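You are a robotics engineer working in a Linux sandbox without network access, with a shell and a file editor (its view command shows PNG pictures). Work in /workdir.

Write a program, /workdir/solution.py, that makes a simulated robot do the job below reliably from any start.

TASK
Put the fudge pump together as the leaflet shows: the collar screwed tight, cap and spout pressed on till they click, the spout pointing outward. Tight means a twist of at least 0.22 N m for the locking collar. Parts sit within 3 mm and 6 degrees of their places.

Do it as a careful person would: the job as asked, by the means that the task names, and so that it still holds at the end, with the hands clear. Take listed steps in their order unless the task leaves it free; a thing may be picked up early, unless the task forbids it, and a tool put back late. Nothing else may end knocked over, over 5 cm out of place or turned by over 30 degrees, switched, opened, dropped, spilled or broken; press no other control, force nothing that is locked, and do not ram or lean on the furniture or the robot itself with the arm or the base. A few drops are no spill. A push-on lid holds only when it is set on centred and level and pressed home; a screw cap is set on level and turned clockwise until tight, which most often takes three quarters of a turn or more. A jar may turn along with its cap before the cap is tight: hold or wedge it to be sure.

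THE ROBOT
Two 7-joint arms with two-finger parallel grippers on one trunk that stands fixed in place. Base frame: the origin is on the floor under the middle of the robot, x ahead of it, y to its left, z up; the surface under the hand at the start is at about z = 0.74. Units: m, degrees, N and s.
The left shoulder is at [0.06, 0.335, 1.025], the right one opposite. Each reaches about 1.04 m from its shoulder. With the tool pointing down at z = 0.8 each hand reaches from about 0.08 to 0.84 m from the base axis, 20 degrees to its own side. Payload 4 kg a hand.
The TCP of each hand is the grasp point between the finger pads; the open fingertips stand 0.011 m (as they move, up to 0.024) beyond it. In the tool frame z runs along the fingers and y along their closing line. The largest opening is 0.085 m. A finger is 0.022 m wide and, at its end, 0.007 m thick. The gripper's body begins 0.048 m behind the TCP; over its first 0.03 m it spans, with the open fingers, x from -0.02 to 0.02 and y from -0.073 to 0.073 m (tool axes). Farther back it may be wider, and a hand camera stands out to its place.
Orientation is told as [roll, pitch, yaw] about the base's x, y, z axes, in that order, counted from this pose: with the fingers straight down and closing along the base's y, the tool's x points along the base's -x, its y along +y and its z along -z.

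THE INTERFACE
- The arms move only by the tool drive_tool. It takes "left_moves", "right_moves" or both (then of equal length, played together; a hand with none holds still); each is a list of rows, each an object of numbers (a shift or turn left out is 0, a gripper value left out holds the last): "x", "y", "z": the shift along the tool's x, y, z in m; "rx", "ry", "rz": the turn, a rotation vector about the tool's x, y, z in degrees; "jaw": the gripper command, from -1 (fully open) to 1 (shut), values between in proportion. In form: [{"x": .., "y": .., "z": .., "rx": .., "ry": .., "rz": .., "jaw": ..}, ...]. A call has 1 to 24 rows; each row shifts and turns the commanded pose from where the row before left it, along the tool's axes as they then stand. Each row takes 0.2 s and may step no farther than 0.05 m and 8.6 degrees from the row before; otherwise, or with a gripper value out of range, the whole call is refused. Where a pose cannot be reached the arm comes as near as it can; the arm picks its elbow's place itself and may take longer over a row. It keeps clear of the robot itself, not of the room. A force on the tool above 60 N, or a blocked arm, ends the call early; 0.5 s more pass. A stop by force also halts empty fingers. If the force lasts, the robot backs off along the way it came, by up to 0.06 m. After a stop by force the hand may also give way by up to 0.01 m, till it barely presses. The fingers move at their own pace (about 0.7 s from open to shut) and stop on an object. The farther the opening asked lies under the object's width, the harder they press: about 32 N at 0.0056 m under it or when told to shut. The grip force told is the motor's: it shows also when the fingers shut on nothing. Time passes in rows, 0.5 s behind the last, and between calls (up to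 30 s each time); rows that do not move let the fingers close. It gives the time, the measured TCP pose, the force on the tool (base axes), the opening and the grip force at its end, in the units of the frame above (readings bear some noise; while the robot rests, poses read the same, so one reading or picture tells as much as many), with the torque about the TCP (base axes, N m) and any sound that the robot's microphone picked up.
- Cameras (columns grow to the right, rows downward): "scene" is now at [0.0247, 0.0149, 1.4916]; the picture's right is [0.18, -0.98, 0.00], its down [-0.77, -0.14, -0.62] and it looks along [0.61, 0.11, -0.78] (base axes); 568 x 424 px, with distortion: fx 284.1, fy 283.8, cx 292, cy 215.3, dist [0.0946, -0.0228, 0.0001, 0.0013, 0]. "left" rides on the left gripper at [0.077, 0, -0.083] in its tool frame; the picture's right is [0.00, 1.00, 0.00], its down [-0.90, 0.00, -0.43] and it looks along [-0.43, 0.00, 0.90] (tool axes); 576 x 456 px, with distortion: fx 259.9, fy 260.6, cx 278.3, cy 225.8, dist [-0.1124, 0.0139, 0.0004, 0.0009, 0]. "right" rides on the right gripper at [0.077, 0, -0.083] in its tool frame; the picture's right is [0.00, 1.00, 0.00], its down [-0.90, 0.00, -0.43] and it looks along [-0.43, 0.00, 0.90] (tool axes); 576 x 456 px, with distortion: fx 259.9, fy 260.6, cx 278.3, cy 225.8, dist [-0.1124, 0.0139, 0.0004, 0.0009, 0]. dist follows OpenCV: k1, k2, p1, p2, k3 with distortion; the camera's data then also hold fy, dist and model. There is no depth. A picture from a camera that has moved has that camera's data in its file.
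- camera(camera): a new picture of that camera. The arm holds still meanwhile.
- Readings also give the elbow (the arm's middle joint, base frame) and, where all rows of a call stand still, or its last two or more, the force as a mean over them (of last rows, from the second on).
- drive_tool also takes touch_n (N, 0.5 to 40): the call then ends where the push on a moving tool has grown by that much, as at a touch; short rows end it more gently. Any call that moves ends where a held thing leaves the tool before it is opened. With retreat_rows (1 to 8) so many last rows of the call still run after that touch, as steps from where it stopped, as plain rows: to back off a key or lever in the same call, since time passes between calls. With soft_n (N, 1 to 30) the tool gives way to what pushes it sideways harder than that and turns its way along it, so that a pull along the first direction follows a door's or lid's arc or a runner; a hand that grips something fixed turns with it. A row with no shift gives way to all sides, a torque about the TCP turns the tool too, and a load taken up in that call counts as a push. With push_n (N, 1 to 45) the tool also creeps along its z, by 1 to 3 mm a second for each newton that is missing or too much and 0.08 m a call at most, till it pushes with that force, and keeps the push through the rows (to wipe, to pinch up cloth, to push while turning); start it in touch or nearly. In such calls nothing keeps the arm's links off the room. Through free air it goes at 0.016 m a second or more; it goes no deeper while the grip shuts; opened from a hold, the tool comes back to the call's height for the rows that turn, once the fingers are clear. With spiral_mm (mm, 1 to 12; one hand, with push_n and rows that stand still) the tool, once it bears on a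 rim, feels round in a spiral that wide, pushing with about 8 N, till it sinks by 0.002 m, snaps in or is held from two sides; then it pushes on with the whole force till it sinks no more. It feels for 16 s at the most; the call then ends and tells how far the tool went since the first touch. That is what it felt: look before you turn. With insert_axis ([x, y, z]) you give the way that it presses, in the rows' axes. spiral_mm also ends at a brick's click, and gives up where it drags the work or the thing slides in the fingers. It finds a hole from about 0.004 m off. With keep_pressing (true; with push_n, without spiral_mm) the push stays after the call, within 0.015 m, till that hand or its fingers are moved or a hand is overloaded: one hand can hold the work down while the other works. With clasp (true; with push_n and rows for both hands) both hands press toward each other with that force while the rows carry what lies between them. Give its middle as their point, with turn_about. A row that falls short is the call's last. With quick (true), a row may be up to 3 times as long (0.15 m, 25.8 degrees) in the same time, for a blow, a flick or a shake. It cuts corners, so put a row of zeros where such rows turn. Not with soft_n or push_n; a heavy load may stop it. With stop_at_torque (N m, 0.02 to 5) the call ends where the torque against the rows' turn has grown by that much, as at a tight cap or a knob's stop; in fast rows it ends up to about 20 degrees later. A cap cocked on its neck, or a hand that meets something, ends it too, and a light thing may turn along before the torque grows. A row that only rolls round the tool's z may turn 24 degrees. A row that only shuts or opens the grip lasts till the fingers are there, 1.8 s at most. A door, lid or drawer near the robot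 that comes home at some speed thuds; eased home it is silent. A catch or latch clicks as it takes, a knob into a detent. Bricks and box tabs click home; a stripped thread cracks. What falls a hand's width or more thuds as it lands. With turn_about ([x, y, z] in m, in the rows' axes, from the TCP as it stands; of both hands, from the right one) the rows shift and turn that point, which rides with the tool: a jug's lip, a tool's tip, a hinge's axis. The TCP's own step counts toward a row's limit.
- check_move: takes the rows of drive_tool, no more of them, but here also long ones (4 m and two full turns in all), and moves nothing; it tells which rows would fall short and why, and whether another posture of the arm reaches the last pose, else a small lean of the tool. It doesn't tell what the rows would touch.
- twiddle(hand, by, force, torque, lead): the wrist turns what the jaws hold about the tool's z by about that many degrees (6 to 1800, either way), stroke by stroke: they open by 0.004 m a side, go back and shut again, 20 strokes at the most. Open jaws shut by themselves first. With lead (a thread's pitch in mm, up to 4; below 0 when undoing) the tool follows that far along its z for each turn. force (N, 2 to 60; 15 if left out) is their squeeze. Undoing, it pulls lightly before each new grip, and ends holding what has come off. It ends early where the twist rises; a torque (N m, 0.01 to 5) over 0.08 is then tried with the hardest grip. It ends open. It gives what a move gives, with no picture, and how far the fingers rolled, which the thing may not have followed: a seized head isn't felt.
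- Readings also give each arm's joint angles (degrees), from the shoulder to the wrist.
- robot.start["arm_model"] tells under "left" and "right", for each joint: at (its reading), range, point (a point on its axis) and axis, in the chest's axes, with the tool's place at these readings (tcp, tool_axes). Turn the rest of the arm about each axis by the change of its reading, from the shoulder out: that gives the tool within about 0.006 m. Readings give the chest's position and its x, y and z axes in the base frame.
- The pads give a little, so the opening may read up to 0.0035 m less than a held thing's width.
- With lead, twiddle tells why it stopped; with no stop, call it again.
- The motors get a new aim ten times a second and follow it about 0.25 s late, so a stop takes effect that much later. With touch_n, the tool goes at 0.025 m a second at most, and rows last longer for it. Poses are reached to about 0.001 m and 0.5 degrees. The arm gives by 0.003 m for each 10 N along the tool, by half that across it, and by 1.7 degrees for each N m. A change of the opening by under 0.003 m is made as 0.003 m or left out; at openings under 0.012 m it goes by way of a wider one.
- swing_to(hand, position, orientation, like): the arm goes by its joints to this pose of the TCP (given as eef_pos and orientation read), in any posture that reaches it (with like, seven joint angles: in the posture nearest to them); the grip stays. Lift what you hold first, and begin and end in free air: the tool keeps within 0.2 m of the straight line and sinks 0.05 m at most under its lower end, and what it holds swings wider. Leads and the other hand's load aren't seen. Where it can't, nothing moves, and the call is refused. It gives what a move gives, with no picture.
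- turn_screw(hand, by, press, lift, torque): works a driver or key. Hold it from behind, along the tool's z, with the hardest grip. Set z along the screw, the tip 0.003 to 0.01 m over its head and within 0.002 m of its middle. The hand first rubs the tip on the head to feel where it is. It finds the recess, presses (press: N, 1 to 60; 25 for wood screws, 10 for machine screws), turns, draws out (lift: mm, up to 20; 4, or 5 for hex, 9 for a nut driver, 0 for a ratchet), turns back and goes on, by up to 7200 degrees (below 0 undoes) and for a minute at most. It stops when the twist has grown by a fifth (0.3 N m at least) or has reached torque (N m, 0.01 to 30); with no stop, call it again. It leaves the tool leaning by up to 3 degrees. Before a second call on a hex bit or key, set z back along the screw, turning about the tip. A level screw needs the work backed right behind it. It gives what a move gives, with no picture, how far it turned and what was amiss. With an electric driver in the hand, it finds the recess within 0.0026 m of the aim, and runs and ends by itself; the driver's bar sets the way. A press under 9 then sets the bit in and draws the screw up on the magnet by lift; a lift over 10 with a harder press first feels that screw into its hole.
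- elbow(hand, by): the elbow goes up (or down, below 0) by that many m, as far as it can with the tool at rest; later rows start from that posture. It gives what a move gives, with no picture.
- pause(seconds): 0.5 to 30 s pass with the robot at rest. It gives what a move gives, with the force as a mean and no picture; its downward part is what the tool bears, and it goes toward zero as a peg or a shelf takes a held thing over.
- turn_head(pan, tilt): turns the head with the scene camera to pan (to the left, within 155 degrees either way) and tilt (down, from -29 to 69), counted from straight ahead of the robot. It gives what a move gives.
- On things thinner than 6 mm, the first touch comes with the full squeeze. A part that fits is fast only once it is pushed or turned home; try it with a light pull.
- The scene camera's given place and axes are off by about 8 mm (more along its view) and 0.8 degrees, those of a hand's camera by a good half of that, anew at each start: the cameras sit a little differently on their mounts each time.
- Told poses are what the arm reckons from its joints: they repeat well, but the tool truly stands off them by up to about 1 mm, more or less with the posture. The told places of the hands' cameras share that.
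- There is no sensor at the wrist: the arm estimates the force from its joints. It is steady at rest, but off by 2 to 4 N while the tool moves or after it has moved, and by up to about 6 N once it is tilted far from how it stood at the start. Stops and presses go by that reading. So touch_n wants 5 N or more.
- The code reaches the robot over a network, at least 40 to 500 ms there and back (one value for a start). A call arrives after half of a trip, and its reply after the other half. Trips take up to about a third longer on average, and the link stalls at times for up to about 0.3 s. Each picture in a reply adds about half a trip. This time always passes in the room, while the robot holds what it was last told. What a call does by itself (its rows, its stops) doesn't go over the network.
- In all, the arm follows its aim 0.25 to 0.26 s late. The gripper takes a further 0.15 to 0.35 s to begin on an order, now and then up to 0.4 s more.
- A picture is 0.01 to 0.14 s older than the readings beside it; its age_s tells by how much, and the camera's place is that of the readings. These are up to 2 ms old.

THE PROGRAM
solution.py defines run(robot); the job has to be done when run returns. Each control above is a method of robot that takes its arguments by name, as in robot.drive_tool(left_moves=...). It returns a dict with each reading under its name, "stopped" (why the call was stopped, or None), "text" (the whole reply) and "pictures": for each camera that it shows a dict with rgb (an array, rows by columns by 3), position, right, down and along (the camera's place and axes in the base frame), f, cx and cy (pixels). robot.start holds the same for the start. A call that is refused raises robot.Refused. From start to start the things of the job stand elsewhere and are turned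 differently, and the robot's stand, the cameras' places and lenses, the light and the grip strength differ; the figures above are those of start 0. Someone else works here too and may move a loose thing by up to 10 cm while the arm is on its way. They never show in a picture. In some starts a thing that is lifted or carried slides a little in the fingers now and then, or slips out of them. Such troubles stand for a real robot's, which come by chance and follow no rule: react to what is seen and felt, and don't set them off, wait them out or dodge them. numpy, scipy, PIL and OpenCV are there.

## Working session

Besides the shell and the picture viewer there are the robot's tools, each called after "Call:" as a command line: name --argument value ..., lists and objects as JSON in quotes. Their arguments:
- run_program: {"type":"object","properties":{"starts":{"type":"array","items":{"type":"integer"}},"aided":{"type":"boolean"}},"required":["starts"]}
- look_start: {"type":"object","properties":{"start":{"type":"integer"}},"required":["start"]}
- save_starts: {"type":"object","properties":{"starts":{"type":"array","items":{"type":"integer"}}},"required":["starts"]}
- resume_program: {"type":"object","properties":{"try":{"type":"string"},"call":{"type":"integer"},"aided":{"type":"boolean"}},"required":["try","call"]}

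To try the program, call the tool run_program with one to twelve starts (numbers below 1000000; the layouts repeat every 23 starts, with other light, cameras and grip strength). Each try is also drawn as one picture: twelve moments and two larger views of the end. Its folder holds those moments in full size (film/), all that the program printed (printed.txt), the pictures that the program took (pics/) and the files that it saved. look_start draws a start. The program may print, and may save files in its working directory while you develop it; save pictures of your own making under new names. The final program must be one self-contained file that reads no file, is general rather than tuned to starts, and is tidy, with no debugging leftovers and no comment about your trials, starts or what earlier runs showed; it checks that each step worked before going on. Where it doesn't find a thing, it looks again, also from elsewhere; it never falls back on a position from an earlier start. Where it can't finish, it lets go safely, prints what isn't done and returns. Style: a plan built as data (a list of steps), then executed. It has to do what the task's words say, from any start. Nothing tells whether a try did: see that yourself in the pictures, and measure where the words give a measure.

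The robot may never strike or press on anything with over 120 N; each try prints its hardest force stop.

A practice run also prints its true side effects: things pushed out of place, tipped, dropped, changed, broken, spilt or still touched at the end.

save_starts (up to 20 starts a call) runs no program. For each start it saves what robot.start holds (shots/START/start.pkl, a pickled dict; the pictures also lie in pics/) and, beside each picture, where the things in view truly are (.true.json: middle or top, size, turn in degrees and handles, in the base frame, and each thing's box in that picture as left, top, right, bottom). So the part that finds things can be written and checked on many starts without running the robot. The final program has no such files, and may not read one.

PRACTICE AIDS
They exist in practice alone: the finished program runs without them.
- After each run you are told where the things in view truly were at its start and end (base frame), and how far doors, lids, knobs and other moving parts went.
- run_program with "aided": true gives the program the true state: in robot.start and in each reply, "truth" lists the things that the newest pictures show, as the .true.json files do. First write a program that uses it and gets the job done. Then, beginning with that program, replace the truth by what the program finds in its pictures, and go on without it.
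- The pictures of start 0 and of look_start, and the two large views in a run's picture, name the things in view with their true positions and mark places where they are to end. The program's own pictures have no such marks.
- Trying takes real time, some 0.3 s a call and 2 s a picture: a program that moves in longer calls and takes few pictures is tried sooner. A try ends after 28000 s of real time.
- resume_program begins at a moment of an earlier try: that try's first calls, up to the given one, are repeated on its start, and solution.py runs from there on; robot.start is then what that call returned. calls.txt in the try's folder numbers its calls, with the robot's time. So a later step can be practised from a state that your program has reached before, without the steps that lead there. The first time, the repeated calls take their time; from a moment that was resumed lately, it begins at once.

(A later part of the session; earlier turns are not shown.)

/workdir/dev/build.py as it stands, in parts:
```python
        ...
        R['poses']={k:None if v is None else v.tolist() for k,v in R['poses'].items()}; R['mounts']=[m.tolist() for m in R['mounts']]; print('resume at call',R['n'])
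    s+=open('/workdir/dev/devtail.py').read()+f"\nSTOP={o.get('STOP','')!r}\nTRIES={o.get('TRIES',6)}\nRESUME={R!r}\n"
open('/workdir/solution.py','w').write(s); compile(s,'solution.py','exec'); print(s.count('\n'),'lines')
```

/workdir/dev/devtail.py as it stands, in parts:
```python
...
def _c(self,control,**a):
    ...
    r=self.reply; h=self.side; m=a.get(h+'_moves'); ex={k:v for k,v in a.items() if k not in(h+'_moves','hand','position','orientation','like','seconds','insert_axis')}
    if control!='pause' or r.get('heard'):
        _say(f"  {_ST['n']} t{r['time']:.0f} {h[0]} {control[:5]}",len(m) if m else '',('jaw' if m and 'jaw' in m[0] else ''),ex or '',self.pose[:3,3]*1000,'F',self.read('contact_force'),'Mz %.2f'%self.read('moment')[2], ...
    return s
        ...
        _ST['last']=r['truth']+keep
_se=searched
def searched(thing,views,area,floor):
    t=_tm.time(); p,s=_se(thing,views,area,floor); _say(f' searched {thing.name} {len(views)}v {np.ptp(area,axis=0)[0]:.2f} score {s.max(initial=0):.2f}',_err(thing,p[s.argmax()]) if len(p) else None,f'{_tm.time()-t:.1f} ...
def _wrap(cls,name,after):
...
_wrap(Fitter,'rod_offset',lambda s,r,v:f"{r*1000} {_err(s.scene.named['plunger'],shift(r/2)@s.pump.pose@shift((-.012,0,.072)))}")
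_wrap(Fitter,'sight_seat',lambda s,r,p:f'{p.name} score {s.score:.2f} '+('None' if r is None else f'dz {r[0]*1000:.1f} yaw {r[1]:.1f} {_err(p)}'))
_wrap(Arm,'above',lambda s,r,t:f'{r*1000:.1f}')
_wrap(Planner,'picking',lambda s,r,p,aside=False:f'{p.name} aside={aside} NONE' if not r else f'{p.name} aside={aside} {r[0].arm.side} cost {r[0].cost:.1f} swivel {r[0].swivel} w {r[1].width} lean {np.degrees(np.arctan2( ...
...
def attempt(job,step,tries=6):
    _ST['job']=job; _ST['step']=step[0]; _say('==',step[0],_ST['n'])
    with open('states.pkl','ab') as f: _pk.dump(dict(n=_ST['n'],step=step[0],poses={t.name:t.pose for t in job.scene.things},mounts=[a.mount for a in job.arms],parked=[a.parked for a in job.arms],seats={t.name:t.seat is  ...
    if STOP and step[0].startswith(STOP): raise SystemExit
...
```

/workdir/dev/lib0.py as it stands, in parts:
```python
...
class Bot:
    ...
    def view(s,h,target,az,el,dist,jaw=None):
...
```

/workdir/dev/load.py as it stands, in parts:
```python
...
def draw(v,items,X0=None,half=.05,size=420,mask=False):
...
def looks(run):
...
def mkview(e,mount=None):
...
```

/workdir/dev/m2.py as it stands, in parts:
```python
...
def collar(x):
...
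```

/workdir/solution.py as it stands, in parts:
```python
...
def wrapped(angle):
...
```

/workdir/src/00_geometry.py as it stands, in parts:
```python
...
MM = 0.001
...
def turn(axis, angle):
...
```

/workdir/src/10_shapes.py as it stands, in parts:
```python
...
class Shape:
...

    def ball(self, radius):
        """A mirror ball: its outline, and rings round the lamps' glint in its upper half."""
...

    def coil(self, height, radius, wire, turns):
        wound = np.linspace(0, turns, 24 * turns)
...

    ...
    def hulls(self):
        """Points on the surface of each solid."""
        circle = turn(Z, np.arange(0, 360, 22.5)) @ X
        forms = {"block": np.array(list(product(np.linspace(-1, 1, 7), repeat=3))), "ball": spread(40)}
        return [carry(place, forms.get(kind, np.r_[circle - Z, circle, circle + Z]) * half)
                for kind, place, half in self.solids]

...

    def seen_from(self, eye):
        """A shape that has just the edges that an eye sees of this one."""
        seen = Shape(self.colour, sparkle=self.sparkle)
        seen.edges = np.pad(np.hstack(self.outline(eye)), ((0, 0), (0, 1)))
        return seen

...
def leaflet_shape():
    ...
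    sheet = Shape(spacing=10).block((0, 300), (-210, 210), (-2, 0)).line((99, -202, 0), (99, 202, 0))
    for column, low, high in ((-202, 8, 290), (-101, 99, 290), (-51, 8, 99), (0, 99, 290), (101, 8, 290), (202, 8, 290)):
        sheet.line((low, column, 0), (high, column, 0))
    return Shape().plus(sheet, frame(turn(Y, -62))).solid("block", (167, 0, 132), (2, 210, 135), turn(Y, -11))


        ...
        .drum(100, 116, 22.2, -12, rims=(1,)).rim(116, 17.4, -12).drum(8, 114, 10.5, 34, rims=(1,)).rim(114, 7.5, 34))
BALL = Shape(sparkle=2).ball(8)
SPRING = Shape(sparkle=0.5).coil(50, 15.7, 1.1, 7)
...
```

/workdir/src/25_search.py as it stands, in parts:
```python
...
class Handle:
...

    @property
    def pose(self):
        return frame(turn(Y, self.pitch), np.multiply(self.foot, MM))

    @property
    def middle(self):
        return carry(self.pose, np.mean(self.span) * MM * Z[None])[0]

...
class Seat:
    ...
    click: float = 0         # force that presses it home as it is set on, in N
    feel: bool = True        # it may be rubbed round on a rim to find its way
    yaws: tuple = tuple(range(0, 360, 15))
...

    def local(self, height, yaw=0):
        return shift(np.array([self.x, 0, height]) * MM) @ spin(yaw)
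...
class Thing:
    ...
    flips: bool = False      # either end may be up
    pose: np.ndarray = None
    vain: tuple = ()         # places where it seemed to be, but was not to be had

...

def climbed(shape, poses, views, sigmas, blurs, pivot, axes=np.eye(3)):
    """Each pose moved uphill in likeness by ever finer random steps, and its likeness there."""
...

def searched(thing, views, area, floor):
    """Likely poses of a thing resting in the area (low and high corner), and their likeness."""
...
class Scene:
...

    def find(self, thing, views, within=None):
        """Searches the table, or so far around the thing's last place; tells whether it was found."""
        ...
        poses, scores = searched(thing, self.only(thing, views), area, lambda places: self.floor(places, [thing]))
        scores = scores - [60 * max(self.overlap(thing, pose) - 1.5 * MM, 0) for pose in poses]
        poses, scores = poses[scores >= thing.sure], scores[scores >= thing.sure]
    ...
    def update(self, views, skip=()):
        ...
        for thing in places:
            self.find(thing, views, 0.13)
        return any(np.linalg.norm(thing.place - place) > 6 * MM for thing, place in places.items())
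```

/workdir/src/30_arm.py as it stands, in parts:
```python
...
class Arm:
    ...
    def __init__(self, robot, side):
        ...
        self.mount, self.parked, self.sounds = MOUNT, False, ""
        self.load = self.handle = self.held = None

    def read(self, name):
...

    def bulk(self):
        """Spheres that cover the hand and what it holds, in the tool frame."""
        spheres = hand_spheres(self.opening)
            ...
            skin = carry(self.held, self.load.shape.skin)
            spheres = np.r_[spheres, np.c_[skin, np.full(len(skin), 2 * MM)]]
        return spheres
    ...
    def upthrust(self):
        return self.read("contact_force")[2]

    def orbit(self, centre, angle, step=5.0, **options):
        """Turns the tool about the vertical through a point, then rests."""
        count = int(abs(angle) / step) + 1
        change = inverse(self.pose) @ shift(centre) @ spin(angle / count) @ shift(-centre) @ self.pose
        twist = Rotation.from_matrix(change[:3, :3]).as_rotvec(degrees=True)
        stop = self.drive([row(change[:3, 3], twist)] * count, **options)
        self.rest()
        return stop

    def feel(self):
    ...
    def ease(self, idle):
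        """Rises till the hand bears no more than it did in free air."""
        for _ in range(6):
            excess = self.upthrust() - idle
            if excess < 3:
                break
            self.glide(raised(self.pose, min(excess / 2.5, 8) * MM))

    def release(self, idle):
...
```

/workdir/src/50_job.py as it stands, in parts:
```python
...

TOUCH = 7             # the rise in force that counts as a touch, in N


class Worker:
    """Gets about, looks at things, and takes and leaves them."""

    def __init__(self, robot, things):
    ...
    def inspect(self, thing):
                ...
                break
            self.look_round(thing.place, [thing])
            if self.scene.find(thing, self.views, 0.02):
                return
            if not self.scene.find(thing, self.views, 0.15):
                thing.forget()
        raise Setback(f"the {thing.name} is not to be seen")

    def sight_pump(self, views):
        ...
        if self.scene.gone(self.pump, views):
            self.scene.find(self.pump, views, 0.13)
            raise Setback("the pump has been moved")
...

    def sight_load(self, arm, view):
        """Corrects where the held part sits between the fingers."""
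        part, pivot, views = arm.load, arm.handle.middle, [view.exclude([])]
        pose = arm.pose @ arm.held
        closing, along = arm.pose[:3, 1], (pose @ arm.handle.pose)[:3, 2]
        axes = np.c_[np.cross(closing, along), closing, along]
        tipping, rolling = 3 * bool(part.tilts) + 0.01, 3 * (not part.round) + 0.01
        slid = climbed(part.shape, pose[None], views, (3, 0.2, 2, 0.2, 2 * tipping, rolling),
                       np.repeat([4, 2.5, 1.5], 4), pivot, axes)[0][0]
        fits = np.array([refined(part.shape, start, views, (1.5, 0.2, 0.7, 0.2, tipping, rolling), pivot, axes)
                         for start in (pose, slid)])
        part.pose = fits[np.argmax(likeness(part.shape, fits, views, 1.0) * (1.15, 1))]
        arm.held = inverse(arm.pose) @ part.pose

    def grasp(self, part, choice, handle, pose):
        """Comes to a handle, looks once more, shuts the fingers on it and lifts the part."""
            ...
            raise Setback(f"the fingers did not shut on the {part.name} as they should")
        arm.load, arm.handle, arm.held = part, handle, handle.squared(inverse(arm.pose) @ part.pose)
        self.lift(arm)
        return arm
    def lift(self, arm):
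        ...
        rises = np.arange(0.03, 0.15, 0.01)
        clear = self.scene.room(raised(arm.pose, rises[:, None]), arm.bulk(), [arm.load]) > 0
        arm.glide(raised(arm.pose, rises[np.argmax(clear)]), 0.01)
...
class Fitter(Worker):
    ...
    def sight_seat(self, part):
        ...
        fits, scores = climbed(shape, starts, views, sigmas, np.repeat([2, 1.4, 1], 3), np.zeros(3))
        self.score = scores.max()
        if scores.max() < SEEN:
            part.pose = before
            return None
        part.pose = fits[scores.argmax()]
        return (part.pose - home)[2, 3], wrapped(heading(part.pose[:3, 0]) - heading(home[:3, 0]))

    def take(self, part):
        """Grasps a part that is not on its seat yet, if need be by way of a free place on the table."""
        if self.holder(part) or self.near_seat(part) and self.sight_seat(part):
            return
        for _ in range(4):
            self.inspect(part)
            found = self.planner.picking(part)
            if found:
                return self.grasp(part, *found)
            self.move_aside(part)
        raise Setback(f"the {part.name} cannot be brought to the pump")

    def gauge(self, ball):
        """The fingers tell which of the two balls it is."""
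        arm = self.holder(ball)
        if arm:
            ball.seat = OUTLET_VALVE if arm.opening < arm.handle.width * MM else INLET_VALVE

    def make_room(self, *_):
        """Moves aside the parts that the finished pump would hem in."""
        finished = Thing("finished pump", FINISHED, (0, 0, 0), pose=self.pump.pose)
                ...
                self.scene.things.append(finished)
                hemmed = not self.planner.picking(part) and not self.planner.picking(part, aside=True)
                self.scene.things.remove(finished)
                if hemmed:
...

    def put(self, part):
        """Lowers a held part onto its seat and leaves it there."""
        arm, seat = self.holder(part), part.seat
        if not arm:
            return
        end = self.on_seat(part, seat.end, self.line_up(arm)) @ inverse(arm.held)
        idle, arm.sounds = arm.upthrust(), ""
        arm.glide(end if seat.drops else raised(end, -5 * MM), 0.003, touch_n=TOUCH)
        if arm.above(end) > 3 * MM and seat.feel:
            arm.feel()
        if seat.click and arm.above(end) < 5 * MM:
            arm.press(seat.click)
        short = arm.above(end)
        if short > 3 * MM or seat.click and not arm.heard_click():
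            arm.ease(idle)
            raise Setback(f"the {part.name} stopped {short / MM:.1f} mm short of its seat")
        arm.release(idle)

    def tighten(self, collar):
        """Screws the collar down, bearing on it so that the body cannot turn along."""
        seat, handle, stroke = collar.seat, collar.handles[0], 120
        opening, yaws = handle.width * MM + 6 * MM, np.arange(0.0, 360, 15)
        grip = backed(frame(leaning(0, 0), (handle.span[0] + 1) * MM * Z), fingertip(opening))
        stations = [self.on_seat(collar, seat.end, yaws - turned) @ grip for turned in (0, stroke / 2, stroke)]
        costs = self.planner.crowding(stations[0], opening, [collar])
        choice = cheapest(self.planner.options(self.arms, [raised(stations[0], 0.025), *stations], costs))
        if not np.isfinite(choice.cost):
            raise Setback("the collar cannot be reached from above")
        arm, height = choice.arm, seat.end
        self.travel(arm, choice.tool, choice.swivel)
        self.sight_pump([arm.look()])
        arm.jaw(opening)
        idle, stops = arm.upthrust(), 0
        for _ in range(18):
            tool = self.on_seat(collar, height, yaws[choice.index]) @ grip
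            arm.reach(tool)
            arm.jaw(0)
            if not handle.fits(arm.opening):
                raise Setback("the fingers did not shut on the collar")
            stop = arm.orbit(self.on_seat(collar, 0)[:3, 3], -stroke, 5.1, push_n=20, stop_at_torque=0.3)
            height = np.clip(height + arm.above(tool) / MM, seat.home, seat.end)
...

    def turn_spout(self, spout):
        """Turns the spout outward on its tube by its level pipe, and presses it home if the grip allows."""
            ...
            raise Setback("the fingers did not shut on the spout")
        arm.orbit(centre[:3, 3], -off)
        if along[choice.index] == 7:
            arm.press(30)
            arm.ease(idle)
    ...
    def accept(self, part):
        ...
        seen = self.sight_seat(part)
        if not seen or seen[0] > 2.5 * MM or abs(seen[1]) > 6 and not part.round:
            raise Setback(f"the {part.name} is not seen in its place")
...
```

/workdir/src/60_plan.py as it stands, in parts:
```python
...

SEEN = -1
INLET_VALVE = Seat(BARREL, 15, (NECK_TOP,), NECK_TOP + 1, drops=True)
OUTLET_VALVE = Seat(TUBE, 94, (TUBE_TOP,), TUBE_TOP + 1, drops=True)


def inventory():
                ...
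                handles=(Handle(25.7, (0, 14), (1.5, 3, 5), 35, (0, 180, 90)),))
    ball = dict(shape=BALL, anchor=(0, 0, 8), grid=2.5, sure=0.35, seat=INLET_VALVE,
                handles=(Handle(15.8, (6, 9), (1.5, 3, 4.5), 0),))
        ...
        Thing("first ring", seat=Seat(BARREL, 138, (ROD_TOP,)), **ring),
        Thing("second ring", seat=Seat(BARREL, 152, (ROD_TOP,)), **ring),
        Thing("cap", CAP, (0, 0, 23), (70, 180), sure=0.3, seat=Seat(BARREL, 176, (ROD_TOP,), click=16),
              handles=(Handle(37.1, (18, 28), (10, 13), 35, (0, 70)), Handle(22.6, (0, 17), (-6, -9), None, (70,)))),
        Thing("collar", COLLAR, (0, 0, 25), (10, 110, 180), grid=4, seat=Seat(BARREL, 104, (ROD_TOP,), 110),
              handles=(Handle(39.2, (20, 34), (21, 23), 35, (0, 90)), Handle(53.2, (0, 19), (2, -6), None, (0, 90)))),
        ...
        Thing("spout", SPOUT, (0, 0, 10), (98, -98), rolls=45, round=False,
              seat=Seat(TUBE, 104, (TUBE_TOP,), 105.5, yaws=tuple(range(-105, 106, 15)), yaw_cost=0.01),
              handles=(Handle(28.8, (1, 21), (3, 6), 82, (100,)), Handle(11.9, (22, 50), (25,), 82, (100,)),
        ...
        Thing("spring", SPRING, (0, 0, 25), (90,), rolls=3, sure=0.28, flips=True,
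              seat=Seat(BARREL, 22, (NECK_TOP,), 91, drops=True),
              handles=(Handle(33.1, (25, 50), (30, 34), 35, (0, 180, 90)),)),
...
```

```bash
cd /workdir; awk '/== screw the collar/,/== put the first ring/' runs/020_start1/trace.txt | grep -B2 -A1 -E "push_n" | grep -v "^--" | cut -c1-190 | tail -48; grep -n "^ *707 \|^ *715 " runs/020_start10/calls.txt | cut -c1-600
```

```text
  538 t755 l drive 1   [648.7 101.8 890.7] F [ 0.2 -1.4  2.1] Mz 0.26 w 44.6   
  540 t758 l drive 1 jaw  [648.6 101.3 891.4] F [-1.8 -2.1  1.3] Mz 0.16 w 39.2   
  542 t765 l drive 24  {'push_n': 20, 'stop_at_torque': 0.3} [651.3 101.3 890.7] F [ 0.2 -1.  18.5] Mz 0.18 w 38.9   
 above -0.5 
  556 t784 l drive 1   [649.4 101.3 891.3] F [-0.8 -1.7  1. ] Mz 0.29 w 45.4   
  558 t786 l drive 1 jaw  [649.2 101.1 891.2] F [-1.5 -1.9  0.9] Mz 0.26 w 39.6   
  560 t793 l drive 24  {'push_n': 20, 'stop_at_torque': 0.3} [650.2 100.7 890.2] F [-1.9 -0.2 19.6] Mz 0.15 w 39.6   
 above -0.5 
  576 t813 l drive 1   [648.9 101.4 889.6] F [ 1.7 -1.4  1.5] Mz 0.12 w 44.6   
  578 t816 l drive 1 jaw  [648.7 101.3 890.6] F [ 0.8 -0.9  4.9] Mz 0.04 w 39.2   
  580 t819 l drive 24  {'push_n': 20, 'stop_at_torque': 0.3} [648.9 101.5 890.5] F [ 2.4 -1.1  1.4] Mz 0.16 w 39.2 stopped in row 4 (left hand): the torque grew by the amount asked; the comm
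 above 0.3 
  584 t823 l drive 3   [649.4 101.7 889.9] F [ 1.5 -0.1  0.3] Mz 0.21 w 45.4   
  586 t826 l drive 1 jaw  [649.  101.3 890.8] F [-0.7 -0.9  0.2] Mz 0.17 w 40.0   
  588 t834 l drive 24  {'push_n': 20, 'stop_at_torque': 0.3} [650.8 100.9 889.6] F [-3.2  1.2 20.5] Mz 0.31 w 40.0   
 above -0.9 
  600 t850 l drive 1   [649.5 101.5 889.3] F [ 2.9 -2.1  4.1] Mz 0.11 w 45.4   
  602 t852 l drive 1 jaw  [649.1 101.5 890.6] F [ 2.2 -0.9  5.8] Mz 0.02 w 39.2   
  604 t855 l drive 24  {'push_n': 20, 'stop_at_torque': 0.3} [649.3 101.7 890.5] F [ 2.2 -1.   1. ] Mz 0.28 w 39.2 stopped in row 4 (left hand): the torque grew by the amount asked; the comm
 above 0.9 
  608 t860 l drive 3   [649.6 101.7 890.1] F [1.1 0.4 2.4] Mz 0.33 w 45.7   
  610 t862 l drive 1 jaw  [649.2 101.4 890.4] F [0.8 0.9 5.1] Mz 0.29 w 39.6   
  612 t868 l drive 24  {'push_n': 20, 'stop_at_torque': 0.3} [651.  101.1 889.6] F [-0.8  2.  20.7] Mz 0.31 w 39.6   
 above -0.9 
  624 t884 l drive 1   [648.5 101.1 889.8] F [ 0.5 -0.4  2.4] Mz 0.06 w 44.6   
  626 t887 l drive 1 jaw  [648.7 101.4 890. ] F [ 0.7 -0.6  2.5] Mz 0.03 w 39.6   
  628 t890 l drive 24  {'push_n': 20, 'stop_at_torque': 0.3} [649.4 101.8 889.5] F [ 0.6 -0.9  1.1] Mz 0.09 w 39.6 stopped in row 6 (left hand): the torque grew by the amount asked; the comm
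 above -0.1 
  632 t895 l drive 4   [649.4 101.6 889.2] F [2.2 0.5 2. ] Mz 0.22 w 44.6   
  634 t898 l drive 1 jaw  [649.3 101.3 889.6] F [1.5 1.  4.3] Mz 0.15 w 38.9   
  636 t907 l drive 24  {'push_n': 20, 'stop_at_torque': 0.3} [651.1 101.2 888.8] F [ 0.7  0.4 19.6] Mz 0.33 w 38.9   
 above -0.7 
  652 t927 l drive 1   [648.9 101.3 888.6] F [ 1.7 -0.8  1. ] Mz 0.09 w 45.4   
  654 t930 l drive 1 jaw  [648.8 101.4 889.2] F [1.9 0.6 1.1] Mz 0.03 w 39.6   
  656 t933 l drive 24  {'push_n': 20, 'stop_at_torque': 0.3} [649.2 101.8 889. ] F [ 0.4 -0.1  0.2] Mz 0.10 w 39.6 stopped in row 5 (left hand): the torque grew by the amount asked; the comm
 above 0.2 
  662 t939 l drive 1   [648.6 101.2 889.3] F [0.8 0.8 1.5] Mz 0.17 w 44.6   
  664 t942 l drive 1 jaw  [648.9 101.5 889.3] F [-0.9  2.6  1.6] Mz 0.15 w 38.9   
  666 t949 l drive 24  {'push_n': 20, 'stop_at_torque': 0.3} [651.5 101.1 888.6] F [-0.3  3.3 22.7] Mz 0.19 w 38.9   
 above -0.4 
  678 t965 l drive 1   [649.2 101.  888.1] F [-0.2 -2.9  3.7] Mz 0.04 w 45.4   
  680 t967 l drive 1 jaw  [648.9 101.3 889.3] F [ 1.3 -2.3  3.8] Mz 0.05 w 39.6   
  682 t975 l drive 24  {'push_n': 20, 'stop_at_torque': 0.3} [650.9 101.7 888.6] F [ 0.4 -2.3  3.1] Mz 0.31 w 39.6 stopped in row 19 (left hand): the torque grew by the amount asked; the com
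 above 0.0 
  686 t982 l drive 15   [649.3 101.2 888.9] F [-0.3 -0.8  1.3] Mz 0.03 w 44.6   
  688 t985 l drive 1 jaw  [649.1 101.1 888.8] F [-0.3 -1.2  1.2] Mz 0.03 w 39.6   
  690 t991 l drive 24  {'push_n': 20, 'stop_at_torque': 0.3} [650.6 101.5 888.3] F [ 1.3 -0.2  1.8] Mz 0.34 w 39.2 stopped in row 16 (left hand): the torque grew by the amount asked; the com
 above -0.3 
707:707 1126.3 s drive_tool
715:715 1136.5 s drive_tool
```

```bash
cd /workdir; cp -r src /tmp/src_020; python - <<'E'
def edit(p,*pairs):
    s=open(p).read()
    for a,b in pairs:
        assert s.count(a)==1,(p,a,s.count(a)); s=s.replace(a,b)
    open(p,'w').write(s)
def between(p,a,b,new):
    s=open(p).read(); i=s.index(a); j=s.index(b,i) if b else len(s); open(p,'w').write(s[:i]+new+s[j:])
open('/workdir/dev/ed.py','w').write('''def edit(p,*pairs):
    p='/workdir/src/'+p; s=open(p).read()
    for a,b in pairs:
        assert s.count(a)==1,(p,a,s.count(a)); s=s.replace(a,b)
    open(p,'w').write(s)
def between(p,a,b,new):
    p='/workdir/src/'+p; s=open(p).read(); i=s.index(a); j=s.index(b,i) if b else len(s); open(p,'w').write(s[:i]+new+s[j:])
''')
exec(open('/workdir/dev/ed.py').read())
between('10_shapes.py','    def ball(self, radius):','    def coil(','''    def halo(self, z, radius, count):
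        return self._samples(np.tile(Z * z, (count, 1)), spread(2 * count)[:count], radius)

    def ball(self, radius, count=24):
        return self.halo(radius, radius, count).solid("ball", Z * radius, (radius,) * 3)

''')
edit('10_shapes.py',
('BALL = Shape(sparkle=2).ball(8)','BALL = Shape(sparkle=2).ball(8, 10).halo(12, 4.4, 10).halo(12, 2, 10)    # with the lamps\' glint in its upper half'),
('''        circle = turn(Z, np.arange(0, 360, 22.5)) @ X
''','''        disc = np.r_[turn(Z, np.arange(0, 360, 22.5)) @ X, np.zeros((1, 3))]
'''),
('np.r_[circle - Z, circle, circle + Z]','np.r_[disc - Z, disc, disc + Z]'),
('"""Points on the surface of each solid."""','"""Points that span each solid."""'),
('seen = Shape(self.colour, sparkle=self.sparkle)','seen = Shape(self.colour)'),
('''    for column, low, high in ((-202, 8, 290), (-101, 99, 290), (-51, 8, 99), (0, 99, 290), (101, 8, 290), (202, 8, 290)):
''','''    columns = ((-202, 8, 290), (-101, 99, 290), (-51, 8, 99), (0, 99, 290), (101, 8, 290), (202, 8, 290))
    for column, low, high in columns:
'''))
between('25_search.py','def climbed(','def searched(','''def climbed(shape, poses, views, sigmas, blurs, pivot, axes=np.eye(3), stiffness=0.0):
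    """Each pose moved uphill in likeness by ever finer random steps, and its likeness there."""
    random, drift = np.random.default_rng(0), np.zeros((len(poses), 1, 6))
    scales = np.r_[np.multiply(sigmas[:3], MM), np.radians(sigmas[3:])][:, None] * np.kron(np.eye(2), axes.T)
    for size, blur in zip(np.geomspace(1, 0.15, len(blurs)), blurs):
        steps = random.normal(size=(40, 6)) * size
        trials = drift + np.r_[steps, -steps]
        scores = likeness(shape, nudged(poses[:, None], trials @ scales, pivot).reshape(-1, 4, 4), views, blur, 64)
        losses = stiffness * (trials ** 2).sum(2) - scores.reshape(len(poses), -1)
        drift = np.take_along_axis(trials, np.argsort(losses, 1)[:, :8, None], 1).mean(1, keepdims=True)
    poses = nudged(poses, drift[:, 0] @ scales, pivot)
    return poses, likeness(shape, poses, views, blurs[-1])


''')
between('25_search.py','    def find(self','        scores = scores - [60','''    def find(self, thing, views, nearby=False):
        """Searches the table, or only around the thing's last place; tells whether it was found."""
        areas = thing.place[:2] + np.multiply.outer((0.02, 0.14), [(-1, -1), (1, 1)]) if nearby else [self.AREA]
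        masked, floor = self.only(thing, views), lambda places: self.floor(places, [thing])
        poses, scores = map(np.concatenate, zip(*[searched(thing, masked, area, floor) for area in areas]))
''')
edit('25_search.py',('self.find(thing, views, 0.13)','self.find(thing, views, nearby=True)'),
('''    pose: np.ndarray = None
    vain''','''    gripped: Shape = None    # how it looks between the fingers, if not as on the table
    pose: np.ndarray = None
    vain'''),
('''    feel: bool = True ''','''    play: float = 2.5        # how high over home it may be seen
    feel: bool = True '''),
('''    def local(self, height, yaw=0):''','''    @property
    def snag(self):
        """A part that stops this far short, in m, bears on a rim."""
        return np.clip((self.mouths[-1] - self.end) / 2, 3.5, 8) * MM

    def local(self, height, yaw=0):'''))
edit('30_arm.py',
('''    def bulk(self):
        """Spheres that cover the hand and what it holds, in the tool frame."""''','''    def bulk(self, margin=2 * MM):
        """Spheres that cover the hand and what it holds, in the tool frame."""'''),
('np.full(len(skin), 2 * MM)','np.full(len(skin), margin)'),
('''        """Turns the tool about the vertical through a point, then rests."""''','''        """Turns the tool about the vertical through a point."""'''),
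('''        stop = self.drive([row(change[:3, 3], twist)] * count, **options)
        self.rest()
        return stop
''','''        return self.drive([row(change[:3, 3], twist)] * count, **options)
'''),
('def orbit(self, centre, angle, step=5.0, **options):','def orbit(self, centre, angle, **options):'),
('count = int(abs(angle) / step) + 1','count = int(abs(angle) / 5.2) + 1'),
('''        return self.read("contact_force")[2]
''','''        return self.read("contact_force")[2]

    def torque(self):
        return self.read("moment")[2]
'''),
('''        """Rises till the hand bears no more than it did in free air."""
        for _ in range(6):
            excess = self.upthrust() - idle
            if excess < 3:
                break
            self.glide(raised(self.pose, min(excess / 2.5, 8) * MM))
''','''        """Takes the push off, till the hand bears no more than it did in free air or begins to rise."""
        for _ in range(6):
            excess, before = self.upthrust() - idle, self.pose
            if excess < 3:
                break
            self.glide(raised(before, excess / 1.8 * MM))
            if excess < 6 and self.above(before) > 0.5 * MM:
                break
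'''))
edit('50_job.py',
('''            self.look_round(thing.place, [thing])
            if self.scene.find(thing, self.views, 0.02):
                return
            if not self.scene.find(thing, self.views, 0.15):
                thing.forget()
''','''            place = thing.place
            self.look_round(place, [thing])
            if not self.scene.find(thing, self.views, nearby=True):
                thing.forget()
            elif np.linalg.norm(thing.place - place) < 0.025:
                return
'''),
('self.scene.find(self.pump, views, 0.13)','self.scene.find(self.pump, views, nearby=True)'),
('raised(arm.pose, rises[:, None]), arm.bulk(), [arm.load])','raised(arm.pose, rises[:, None]), arm.bulk(8 * MM), [arm.load])'),
('''        """The fingers tell which of the two balls it is."""
        arm = self.holder(ball)
        if arm:
            ball.seat = OUTLET_VALVE if arm.opening < arm.handle.width * MM else INLET_VALVE
''','''        """The fingers tell which of the two balls it is."""
        arm = self.holder(ball)
        if arm:
            ball.seat, ball.gripped = SMALL_VALVE if arm.opening < arm.handle.width * MM else LARGE_VALVE
'''),
('''                hemmed = not self.planner.picking(part) and not self.planner.picking(part, aside=True)
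''','''                hemmed = not self.planner.picking(part, aside=True)
'''))
between('50_job.py','    def sight_load(','    def grasp(','''    def sight_load(self, arm, view):
        """Corrects where the held part sits between the fingers, which may have let it slide or swing."""
        part, pivot, views = arm.load, arm.handle.middle, [view.exclude([])]
        shape, pose = part.gripped or part.shape, arm.pose @ arm.held
        closing, along = arm.pose[:3, 1], (pose @ arm.handle.pose)[:3, 2]
        axes = np.c_[np.cross(closing, along), closing, along]
        sigmas = np.array([3, 0.3, 2, 0.3, 6 * bool(part.tilts), 4 * (not part.round)]) + 0.01
        slid = climbed(shape.seen_from(pose, view), pose[None], views, sigmas, np.repeat([4, 2.5, 1.5], 4),
                       pivot, axes, stiffness=0.01)[0][0]
        fits = [refined(shape, start, views, 0.4 * sigmas, pivot, axes) for start in (pose, slid)]
        stayed, moved = (likeness(shape.seen_from(fit, view), fit[None], views, 1.0)[0] for fit in fits)
        part.pose = fits[moved > max(1.1 * stayed, stayed + 0.03)]
        arm.held = inverse(arm.pose) @ part.pose

'''.replace("fits[moved > max(1.1 * stayed, stayed + 0.03)]","fits[int(moved > max(1.1 * stayed, stayed + 0.03))]"))
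edit('10_shapes.py',('''    def seen_from(self, eye):
        """A shape that has just the edges that an eye sees of this one."""''','''    def seen_from(self, pose, view):
        """A shape that has just the edges that a view shows of this one at a pose."""'''),
('np.hstack(self.outline(eye))','np.hstack(self.outline((inverse(pose) @ view.pose)[:3, 3]))'))
between('50_job.py','    def take(self, part):','    def gauge(','''    def take(self, part):
        """Grasps a part that is not on its seat yet, if need be by way of a free place on the table."""
        seat, arm = part.seat, self.holder(part)
        if arm and arm.misses < 2:
            return
        if arm:
            self.set_down(arm)
        seen = self.near_seat(part) and self.sight_seat(part)
        if seen and (seat.drops or seen[0] < (seat.end - seat.home + 2.5) * MM) and (part.clicked or not seat.click):
            return
        for _ in range(4):
            if not seen:
                self.inspect(part)
            found, seen = self.planner.picking(part), None
            if found:
                return self.grasp(part, *found)
            self.move_aside(part)
        raise Setback(f"the {part.name} cannot be brought to the pump")

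''')
between('50_job.py','    def put(self, part):','    def turn_spout(','''    def put(self, part):
        """Lowers a held part onto its seat and leaves it there."""
        arm, seat = self.holder(part), part.seat
        if not arm:
            return
        arm.misses += 1
        end = self.on_seat(part, seat.end, self.line_up(arm)) @ inverse(arm.held)
        idle, arm.sounds = arm.upthrust(), ""
        arm.glide(end if seat.drops else raised(end, -5 * MM), 0.003, touch_n=TOUCH)
        if arm.above(end) > 3 * MM and seat.feel and not arm.heard_click():
            arm.feel()
        if seat.click and arm.above(end) < seat.snag:
            arm.press(seat.click)
        short, part.clicked = arm.above(end), arm.heard_click()
        if not part.clicked and (short > seat.snag or seat.click):
            arm.ease(idle)
            raise Setback(f"the {part.name} stopped {short / MM:.1f} mm short of its seat")
        arm.release(idle)

    def wind(self, arm, axis, idle):
        """Turns the gripped collar on by a stroke; tells whether it is tight.

        The torque reading is rough, so each stop is put to the test by a few small turns more.
        """
        start, left = heading(arm.pose[:3, 0]), STROKE
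        arm.drive([{}] * 5, push_n=BEARING)
        while left > 10 and arm.orbit(axis, -left, push_n=BEARING, stop_at_torque=0.28):
            arm.drive([{}] * 5, push_n=BEARING)
            torques = []
            for _ in range(3):
                arm.orbit(axis, -4, push_n=BEARING)
                torques.append(arm.torque())
            if np.mean(torques) - idle > TIGHT:
                return True
            left = STROKE - (start - heading(arm.pose[:3, 0])) % 360
        return False

    def tighten(self, collar):
        """Screws the collar down, bearing on it so that the body cannot turn along."""
        seat, handle = collar.seat, collar.handles[0]
        opening, yaws = handle.width * MM + 2 * SLACK, np.arange(0.0, 360, 15)
        grip = backed(frame(leaning(0, 0), (handle.span[0] + 1) * MM * Z), fingertip(handle.width * MM))
        stations = [self.on_seat(collar, seat.end, yaws - turned) @ grip for turned in np.linspace(0, STROKE + 12, 3)]
        costs = self.planner.crowding(stations[0], opening, [collar])
        choice = cheapest(self.planner.options(self.arms, [raised(stations[0], 0.025), *stations], costs))
        if not np.isfinite(choice.cost):
            raise Setback("the collar cannot be reached from above")
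        arm, torques, tight = choice.arm, [], False
        self.travel(arm, choice.tool, choice.swivel)
        arm.jaw(opening)
        idle = arm.upthrust()
        for height in np.maximum(seat.end - np.arange(15) * STROKE / 360 * LEAD, seat.home):
            self.sight_pump([arm.look()])
            torques.append(arm.torque())
            arm.reach(self.on_seat(collar, height, yaws[choice.index]) @ grip, 0.8 * MM)
            torques.append(arm.torque())
            arm.jaw(0)
            if not handle.fits(arm.opening):
                raise Setback("the fingers did not shut on the collar")
            tight = self.wind(arm, self.on_seat(collar, 0)[:3, 3], np.mean(torques))
            arm.ease(idle)
            arm.jaw(opening)
            if tight:
                break
        arm.glide(raised(arm.pose, 0.025), 0.01)
        if not tight:
            raise Setback("the collar does not come tight")

''')
edit('50_job.py',('''TOUCH = 7             # the rise in force that counts as a touch, in N
''','''TOUCH = 7             # the rise in force that counts as a touch, in N
BEARING = 30          # how hard the hand bears on the collar while it turns it, in N
TIGHT = 0.26          # the twist from which the collar counts as tight, in N m
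STROKE = 120          # how far the collar is turned in one grip, in degrees
LEAD = 2              # how far it sinks with each turn, in mm
'''),
('''        arm.load, arm.handle, arm.held = part, handle, handle.squared(inverse(arm.pose) @ part.pose)
''','''        arm.load, arm.handle, arm.misses = part, handle, 0
        arm.held = handle.squared(inverse(arm.pose) @ part.pose)
'''),
('seen[0] > 2.5 * MM or abs','seen[0] > part.seat.play * MM or abs'),
('''        arm.orbit(centre[:3, 3], -off)
''','''        arm.orbit(centre[:3, 3], -off)
        arm.rest()
'''))
edit('30_arm.py',('self.load = self.handle = self.held = None\n','self.load, self.handle, self.held, self.misses = None, None, None, 0\n'))
edit('25_search.py',('''    vain: tuple = ()''','''    clicked: bool = False
    vain: tuple = ()'''))
edit('60_plan.py',('''INLET_VALVE = Seat(BARREL, 15, (NECK_TOP,), NECK_TOP + 1, drops=True)
OUTLET_VALVE = Seat(TUBE, 94, (TUBE_TOP,), TUBE_TOP + 1, drops=True)
''','''LARGE_VALVE = Seat(BARREL, 15, (NECK_TOP,), NECK_TOP + 1, drops=True), Shape().ball(9)
SMALL_VALVE = Seat(TUBE, 94, (TUBE_TOP,), TUBE_TOP + 1, drops=True), Shape().ball(7)
'''),('sure=0.35, seat=INLET_VALVE','sure=0.6, seat=LARGE_VALVE[0]'),('(ROD_TOP,), 110),','(ROD_TOP,), 110, play=1.2),'))
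E
sed -i 's/t.seat is OUTLET_VALVE/t.seat is SMALL_VALVE[0]/' dev/devtail.py; cat dev/s2.py dev/par.sh
```

```text
exec(open('/workdir/dev/load.py').read())
import os
os.makedirs('/workdir/dev/poses',exist_ok=True)
for run in sys.argv[1:]:
    L=looks(run); V,M=surveyviews(L); S=Scene(inventory()); T=alltruth(L); out=[]
    for th in S.things:
        ok=S.find(th,V); e=err(th,T)
        if not ok: out.append(f'{th.name} MISSING')
        elif e is not None and (np.abs(e[:3]).max()>2 or abs(e[3]-e[4])>3 and 'ball' not in th.name): out.append(f'{th.name} {e.round(1)}')
    print(run,rss(),'; '.join(out),flush=True)
    pickle.dump(dict(poses={t.name:t.pose for t in S.things},truth=T,mounts=M),open(f'/workdir/dev/poses/{int(run.split("start")[1])%23}.pkl','wb'))
    del V,L
#!/bin/bash
# par.sh script args... : runs the script on halves of the args in two processes
export OMP_NUM_THREADS=1; s=$1; shift; A=("$@"); n=${#A[@]}; h=$(( (n+1)/2 ))
PIC=a python $s ${A[@]:0:$h} > /tmp/par1.txt 2>&1 &
PIC=b python $s ${A[@]:$h} > /tmp/par2.txt 2>&1; wait; cat /tmp/par1.txt /tmp/par2.txt
```

```bash
cd /workdir; time dev/par.sh dev/s2.py $(cd runs; ls -d 018_* 019_*) 2>&1 | cut -c1-330
```

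```text
018_start0 [238, 238] spout [ -0.4   1.7   1.4  96.2 101.   -0.2]; spring [ 0.   2.9 -0.1  0.   0.  80.2]; first ball [ -2.7   2.8  -1.2   0.    0.  135.7]; second ball [ -2.1  -0.3   0.7   0.    0.  154.8]
018_start1 [241, 241] 
018_start10 [241, 241] 
018_start11 [241, 241] spout [  0.6   1.1   2.6  98.  101.    0.3]; first ball [  -3.1    1.3    0.8    0.     0.  -178.6]
018_start2 [243, 243] first ball [ -2.1  -2.   -1.3   0.    0.  -34.9]
018_start3 [243, 243] second ball [-2.6  0.1  0.8  0.   0.   5.1]
018_start4 [243, 243] spout [  1.3  -0.7  -1.7  98.6 103.    5.1]; first ball [  -2.2   -0.3    0.9    0.     0.  -100.1]
018_start5 [243, 243] 
018_start6 [243, 243] first ball [ -2.3  -1.   -1.2   0.    0.  -95.2]; second ball [ -3.1   0.7   0.8   0.    0.  -29.6]
018_start7 [246, 246] collar [  0.8   0.8   0.6   6.3  10.  139.8]
018_start8 [246, 246] 
018_start9 [246, 246] spout [  0.6   0.3  -0.4  99.8 103.   -0.4]
019_start12 [234, 234] spring [ 0.9  2.9  0.1  0.   0.  47.6]; first ball [-2.4 -1.9 -1.1  0.   0.   5.2]; second ball [  0.7   2.1   0.8   0.    0.  121.6]
019_start13 [240, 240] first ball [-3.7 -1.7 -1.   0.   0.  18. ]
019_start14 [244, 244] second ball [  -2.    -1.5    0.7    0.     0.  -103.3]
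019_start15 [244, 244] first ball [  -1.3   -2.6   -1.2    0.     0.  -155.7]; second ball [ 2.1  0.   0.7  0.   0.  98.1]
019_start16 [244, 244] second ball [ -2.8   0.9   0.7   0.    0.  -49. ]
019_start17 [244, 244] 
019_start18 [245, 245] spout [ -0.2   0.2  -0.1 104.4 101.   -0.1]
019_start19 [245, 245] spout [  0.7   0.2  -1.3 104.1 101.   -2.2]
019_start20 [245, 245] second ball [  1.6   3.1   0.8   0.    0.  151.6]
019_start21 [245, 245] cover [ 0.4  0.7 -2.2  8.7 10.  -0.3]; first ball [  -2.1    0.    -1.     0.     0.  -153.6]
019_start22 [246, 246] spring [  0.8   3.1  -0.    0.    0.  112.2]; first ball [-2.  -2.4 -1.1  0.   0.  -7.6]
real	7m12.027s
user	13m42.013s
sys	0m0.442s
```

```bash
cd /workdir; cat > dev/n1.py <<'E'
exec(open('/workdir/dev/load.py').read())
def score(part,seat,pump_shape,pump_pose,views):
    home=pump_pose@seat.local(seat.home); views=[v.exclude([]) for v in views]
    shape = part.shape if seat.drops else part.shape.plus(pump_shape, inverse(seat.local(seat.home)), False)
    rises, yaws = (0,) if seat.drops else (0, 3, 6, 9), (0,) if part.round else range(0, 360, 6)
    starts = np.array([raised(home, rise * MM) @ spin(yaw) for rise in rises for yaw in yaws])
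    starts = starts[np.argsort(-likeness(shape, starts, views, 2))[:4]]
    sigmas = (0.7, 0.7, 0 if seat.drops else 1.5, 0, 0, 0 if part.round else 3)
    fits, scores = climbed(shape, starts, views, sigmas, np.repeat([2, 1.4, 1], 3), np.zeros(3))
    return scores.max(),(fits[scores.argmax()]-home)[2,3]*1000
inv={t.name:t for t in inventory()}
order=[('large',inv['first ball'],LARGE_VALVE[0]),('small',inv['first ball'],SMALL_VALVE[0])]+[(n,inv[n],inv[n].seat) for n in('spring','plunger','cover','collar','first ring','second ring','cap','spout')]
ims=[]
for run in sys.argv[1:]:
    L=looks(run); shape=BODY
    for k,step in enumerate([p for p in PLAN if p[1]]):
        es=[e for e in L if e['step']==step[0]]
        if not es or not any(e['load'] for e in es): continue
        part=inv[step[1]]; es=es[-1:] if part.seat.drops else es[-3:]
        if es[-1]['load']: continue
        V=[mkview(e) for e in es]; pp=es[-1]['poses']['body']; out=[]; sh=shape
        for j,(n,p,s) in enumerate(order):
            if j<3 and k<3 or j in(k,k+1) or j==9 and k>4:
                if j==k+1 and not part.seat.drops: sh=shape.plus(part.shape,part.seat.local(part.seat.home))
                out.append('%s %.2f (%.1f)'%(n,*score(p,s,sh,pp,V)))
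        if part.seat.drops: ims.append(draw(V[0],[],pp[:3,3]+.1*Z,.06,260))
        if not part.seat.drops: shape=shape.plus(part.shape,part.seat.local(part.seat.home))
        print(run,step[1],'->',' | '.join(out))
ims+=[ims[0]*0]*(-len(ims)%3)
cv2.imwrite('/workdir/pics/n1.png',np.vstack([np.hstack(ims[i:i+3]) for i in range(0,len(ims),3)]))
E
python dev/n1.py 020_start1 020_start10 020_start19
```

```text
020_start1 first ball -> large 1.79 (0.0) | small 1.30 (0.0) | spring 0.21 (0.0)
020_start1 second ball -> large 1.63 (0.0) | small 1.82 (0.0) | spring 0.33 (0.0)
020_start1 spring -> large 1.51 (0.0) | small 1.81 (0.0) | spring 0.71 (0.0) | plunger 0.53 (15.9)
020_start1 plunger -> plunger 0.63 (-0.2) | cover 0.12 (11.6)
020_start1 cover -> cover 0.66 (0.2) | collar 0.32 (-10.5)
020_start1 collar -> collar 0.46 (1.6) | first ring 0.00 (-1.0) | spout 0.18 (-2.8)
020_start1 first ring -> first ring 0.59 (1.4) | second ring 0.55 (-10.2) | spout 0.14 (0.6)
020_start1 second ring -> second ring 0.56 (1.6) | cap 0.13 (0.3) | spout 0.15 (1.1)
020_start10 first ball -> large 1.69 (0.0) | small 1.20 (0.0) | spring 0.20 (0.0)
020_start10 second ball -> large 1.21 (0.0) | small 1.86 (0.0) | spring 0.18 (0.0)
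020_start10 spring -> large 1.66 (0.0) | small 1.71 (0.0) | spring 0.72 (0.0) | plunger 0.53 (12.2)
020_start10 plunger -> plunger 0.62 (-0.2) | cover 0.13 (14.5)
020_start10 cover -> cover 0.64 (0.3) | collar 0.32 (-9.8)
020_start10 collar -> collar 0.46 (-0.4) | first ring 0.00 (-1.0) | spout 0.15 (-0.7)
020_start10 first ring -> first ring 0.59 (-0.5) | second ring 0.45 (-9.7) | spout 0.16 (-1.3)
020_start10 second ring -> second ring 0.53 (-0.8) | cap 0.11 (-1.9) | spout 0.15 (6.5)
020_start19 first ball -> large 1.69 (0.0) | small 1.21 (0.0) | spring 0.17 (0.0)
020_start19 second ball -> large 1.16 (0.0) | small 1.80 (0.0) | spring 0.25 (0.0)
020_start19 spring -> large 1.59 (0.0) | small 1.69 (0.0) | spring 0.66 (0.0) | plunger 0.53 (11.5)
020_start19 plunger -> plunger 0.59 (-0.3) | cover 0.11 (11.4)
020_start19 cover -> cover 0.59 (0.3) | collar 0.31 (-9.8)
```

View /workdir/pics/n1.png

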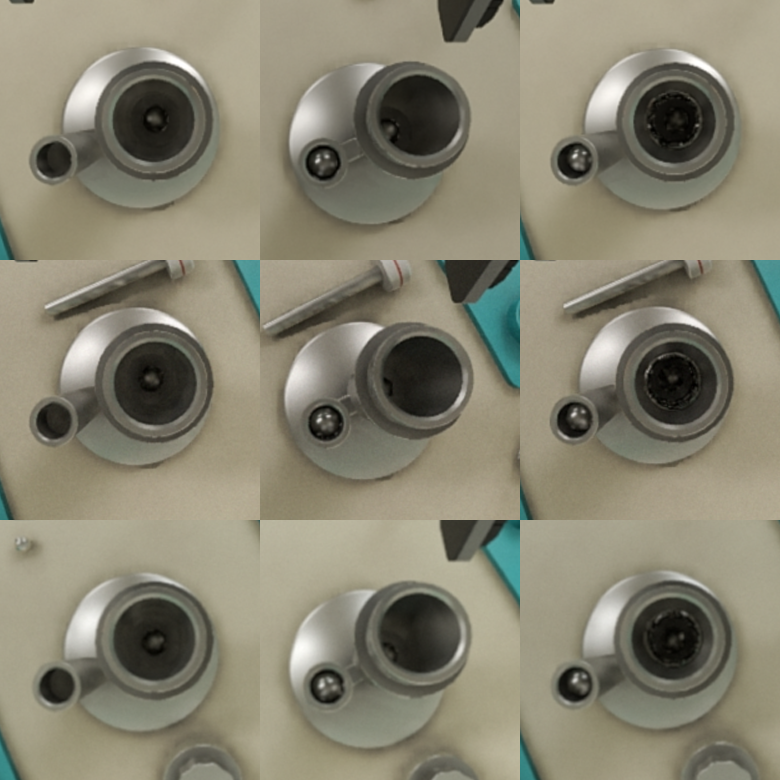

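```bash
cd /workdir; python - <<'E'
exec(open('/workdir/dev/ed.py').read())
edit('25_search.py',('''    play: float = 2.5 ''','''    sure: float = 0.3        # the likeness from which it counts as seen there
    play: float = 3 '''),('play: float = 3        # how','play: float = 3          # how'))
edit('50_job.py',('''        self.score = scores.max()
        if scores.max() < SEEN:
            part.pose = before
            return None
        part.pose = fits[scores.argmax()]
        return (part.pose - home)[2, 3], wrapped(heading(part.pose[:3, 0]) - heading(home[:3, 0]))
''','''        fit = fits[scores.argmax()]
        rise = (fit - home)[2, 3]
        if scores.max() < seat.sure or not -5 * MM < rise < 10 * MM:
            part.pose = before
            return None
        part.pose = fit
        return rise, wrapped(heading(fit[:3, 0]) - heading(home[:3, 0]))
'''),('seat.end - seat.home + 2.5','seat.end - seat.home + 3'))
edit('60_plan.py',('SEEN = -1\n',''),('NECK_TOP + 1, drops=True)','NECK_TOP + 1, drops=True, sure=1.1)'),('TUBE_TOP + 1, drops=True)','TUBE_TOP + 1, drops=True, sure=1.45)'),('91, drops=True)','91, drops=True, sure=0.4)'),
('105.5, yaws=','105.5, sure=0.25, yaws='))
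p='/workdir/dev/devtail.py'; s=open(p).read()
s=s.replace("f'{p.name} score {s.score:.2f} '","f'{p.name} score {_ST[\"score\"]:.2f} '")
s=s.replace("_se=searched\n","_cl=climbed\ndef climbed(*a,**k):\n    r=_cl(*a,**k); _ST['score']=r[1].max(); return r\n_se=searched\n")
s=s.replace("""    if control!='pause' or r.get('heard'):
""","""    if 'push_n' in a and r.get('truth'): ex['T']=[(t['yaw'],t['centre'][2]) for t in r['truth'] if t['name'] in('locking collar','pump body')]
    if s: s=s.replace(' hand)',')').replace('the force on the tool changed by as much as was asked','TOUCH').replace('the torque grew by the amount asked','TORQUE').split('; the comm')[0]
    if control!='pause' or r.get('heard'):
""")
s=s.replace("_wrap(Arm,'above'","_wrap(Fitter,'wind',lambda s,r,arm,ax,idle:f'{r} idle {idle:.2f}')\n_wrap(Arm,'above'")
open(p,'w').write(s)
E
python dev/build.py TRIES=3; python - <<'E'
import subprocess
print(subprocess.run('python -m pyflakes /workdir/solution.py',shell=True,capture_output=True,text=True))
E
```

```text
1824 lines
CompletedProcess(args='python -m pyflakes /workdir/solution.py', returncode=1, stdout='', stderr='
python3.13: No module named pyflakes\n')
```

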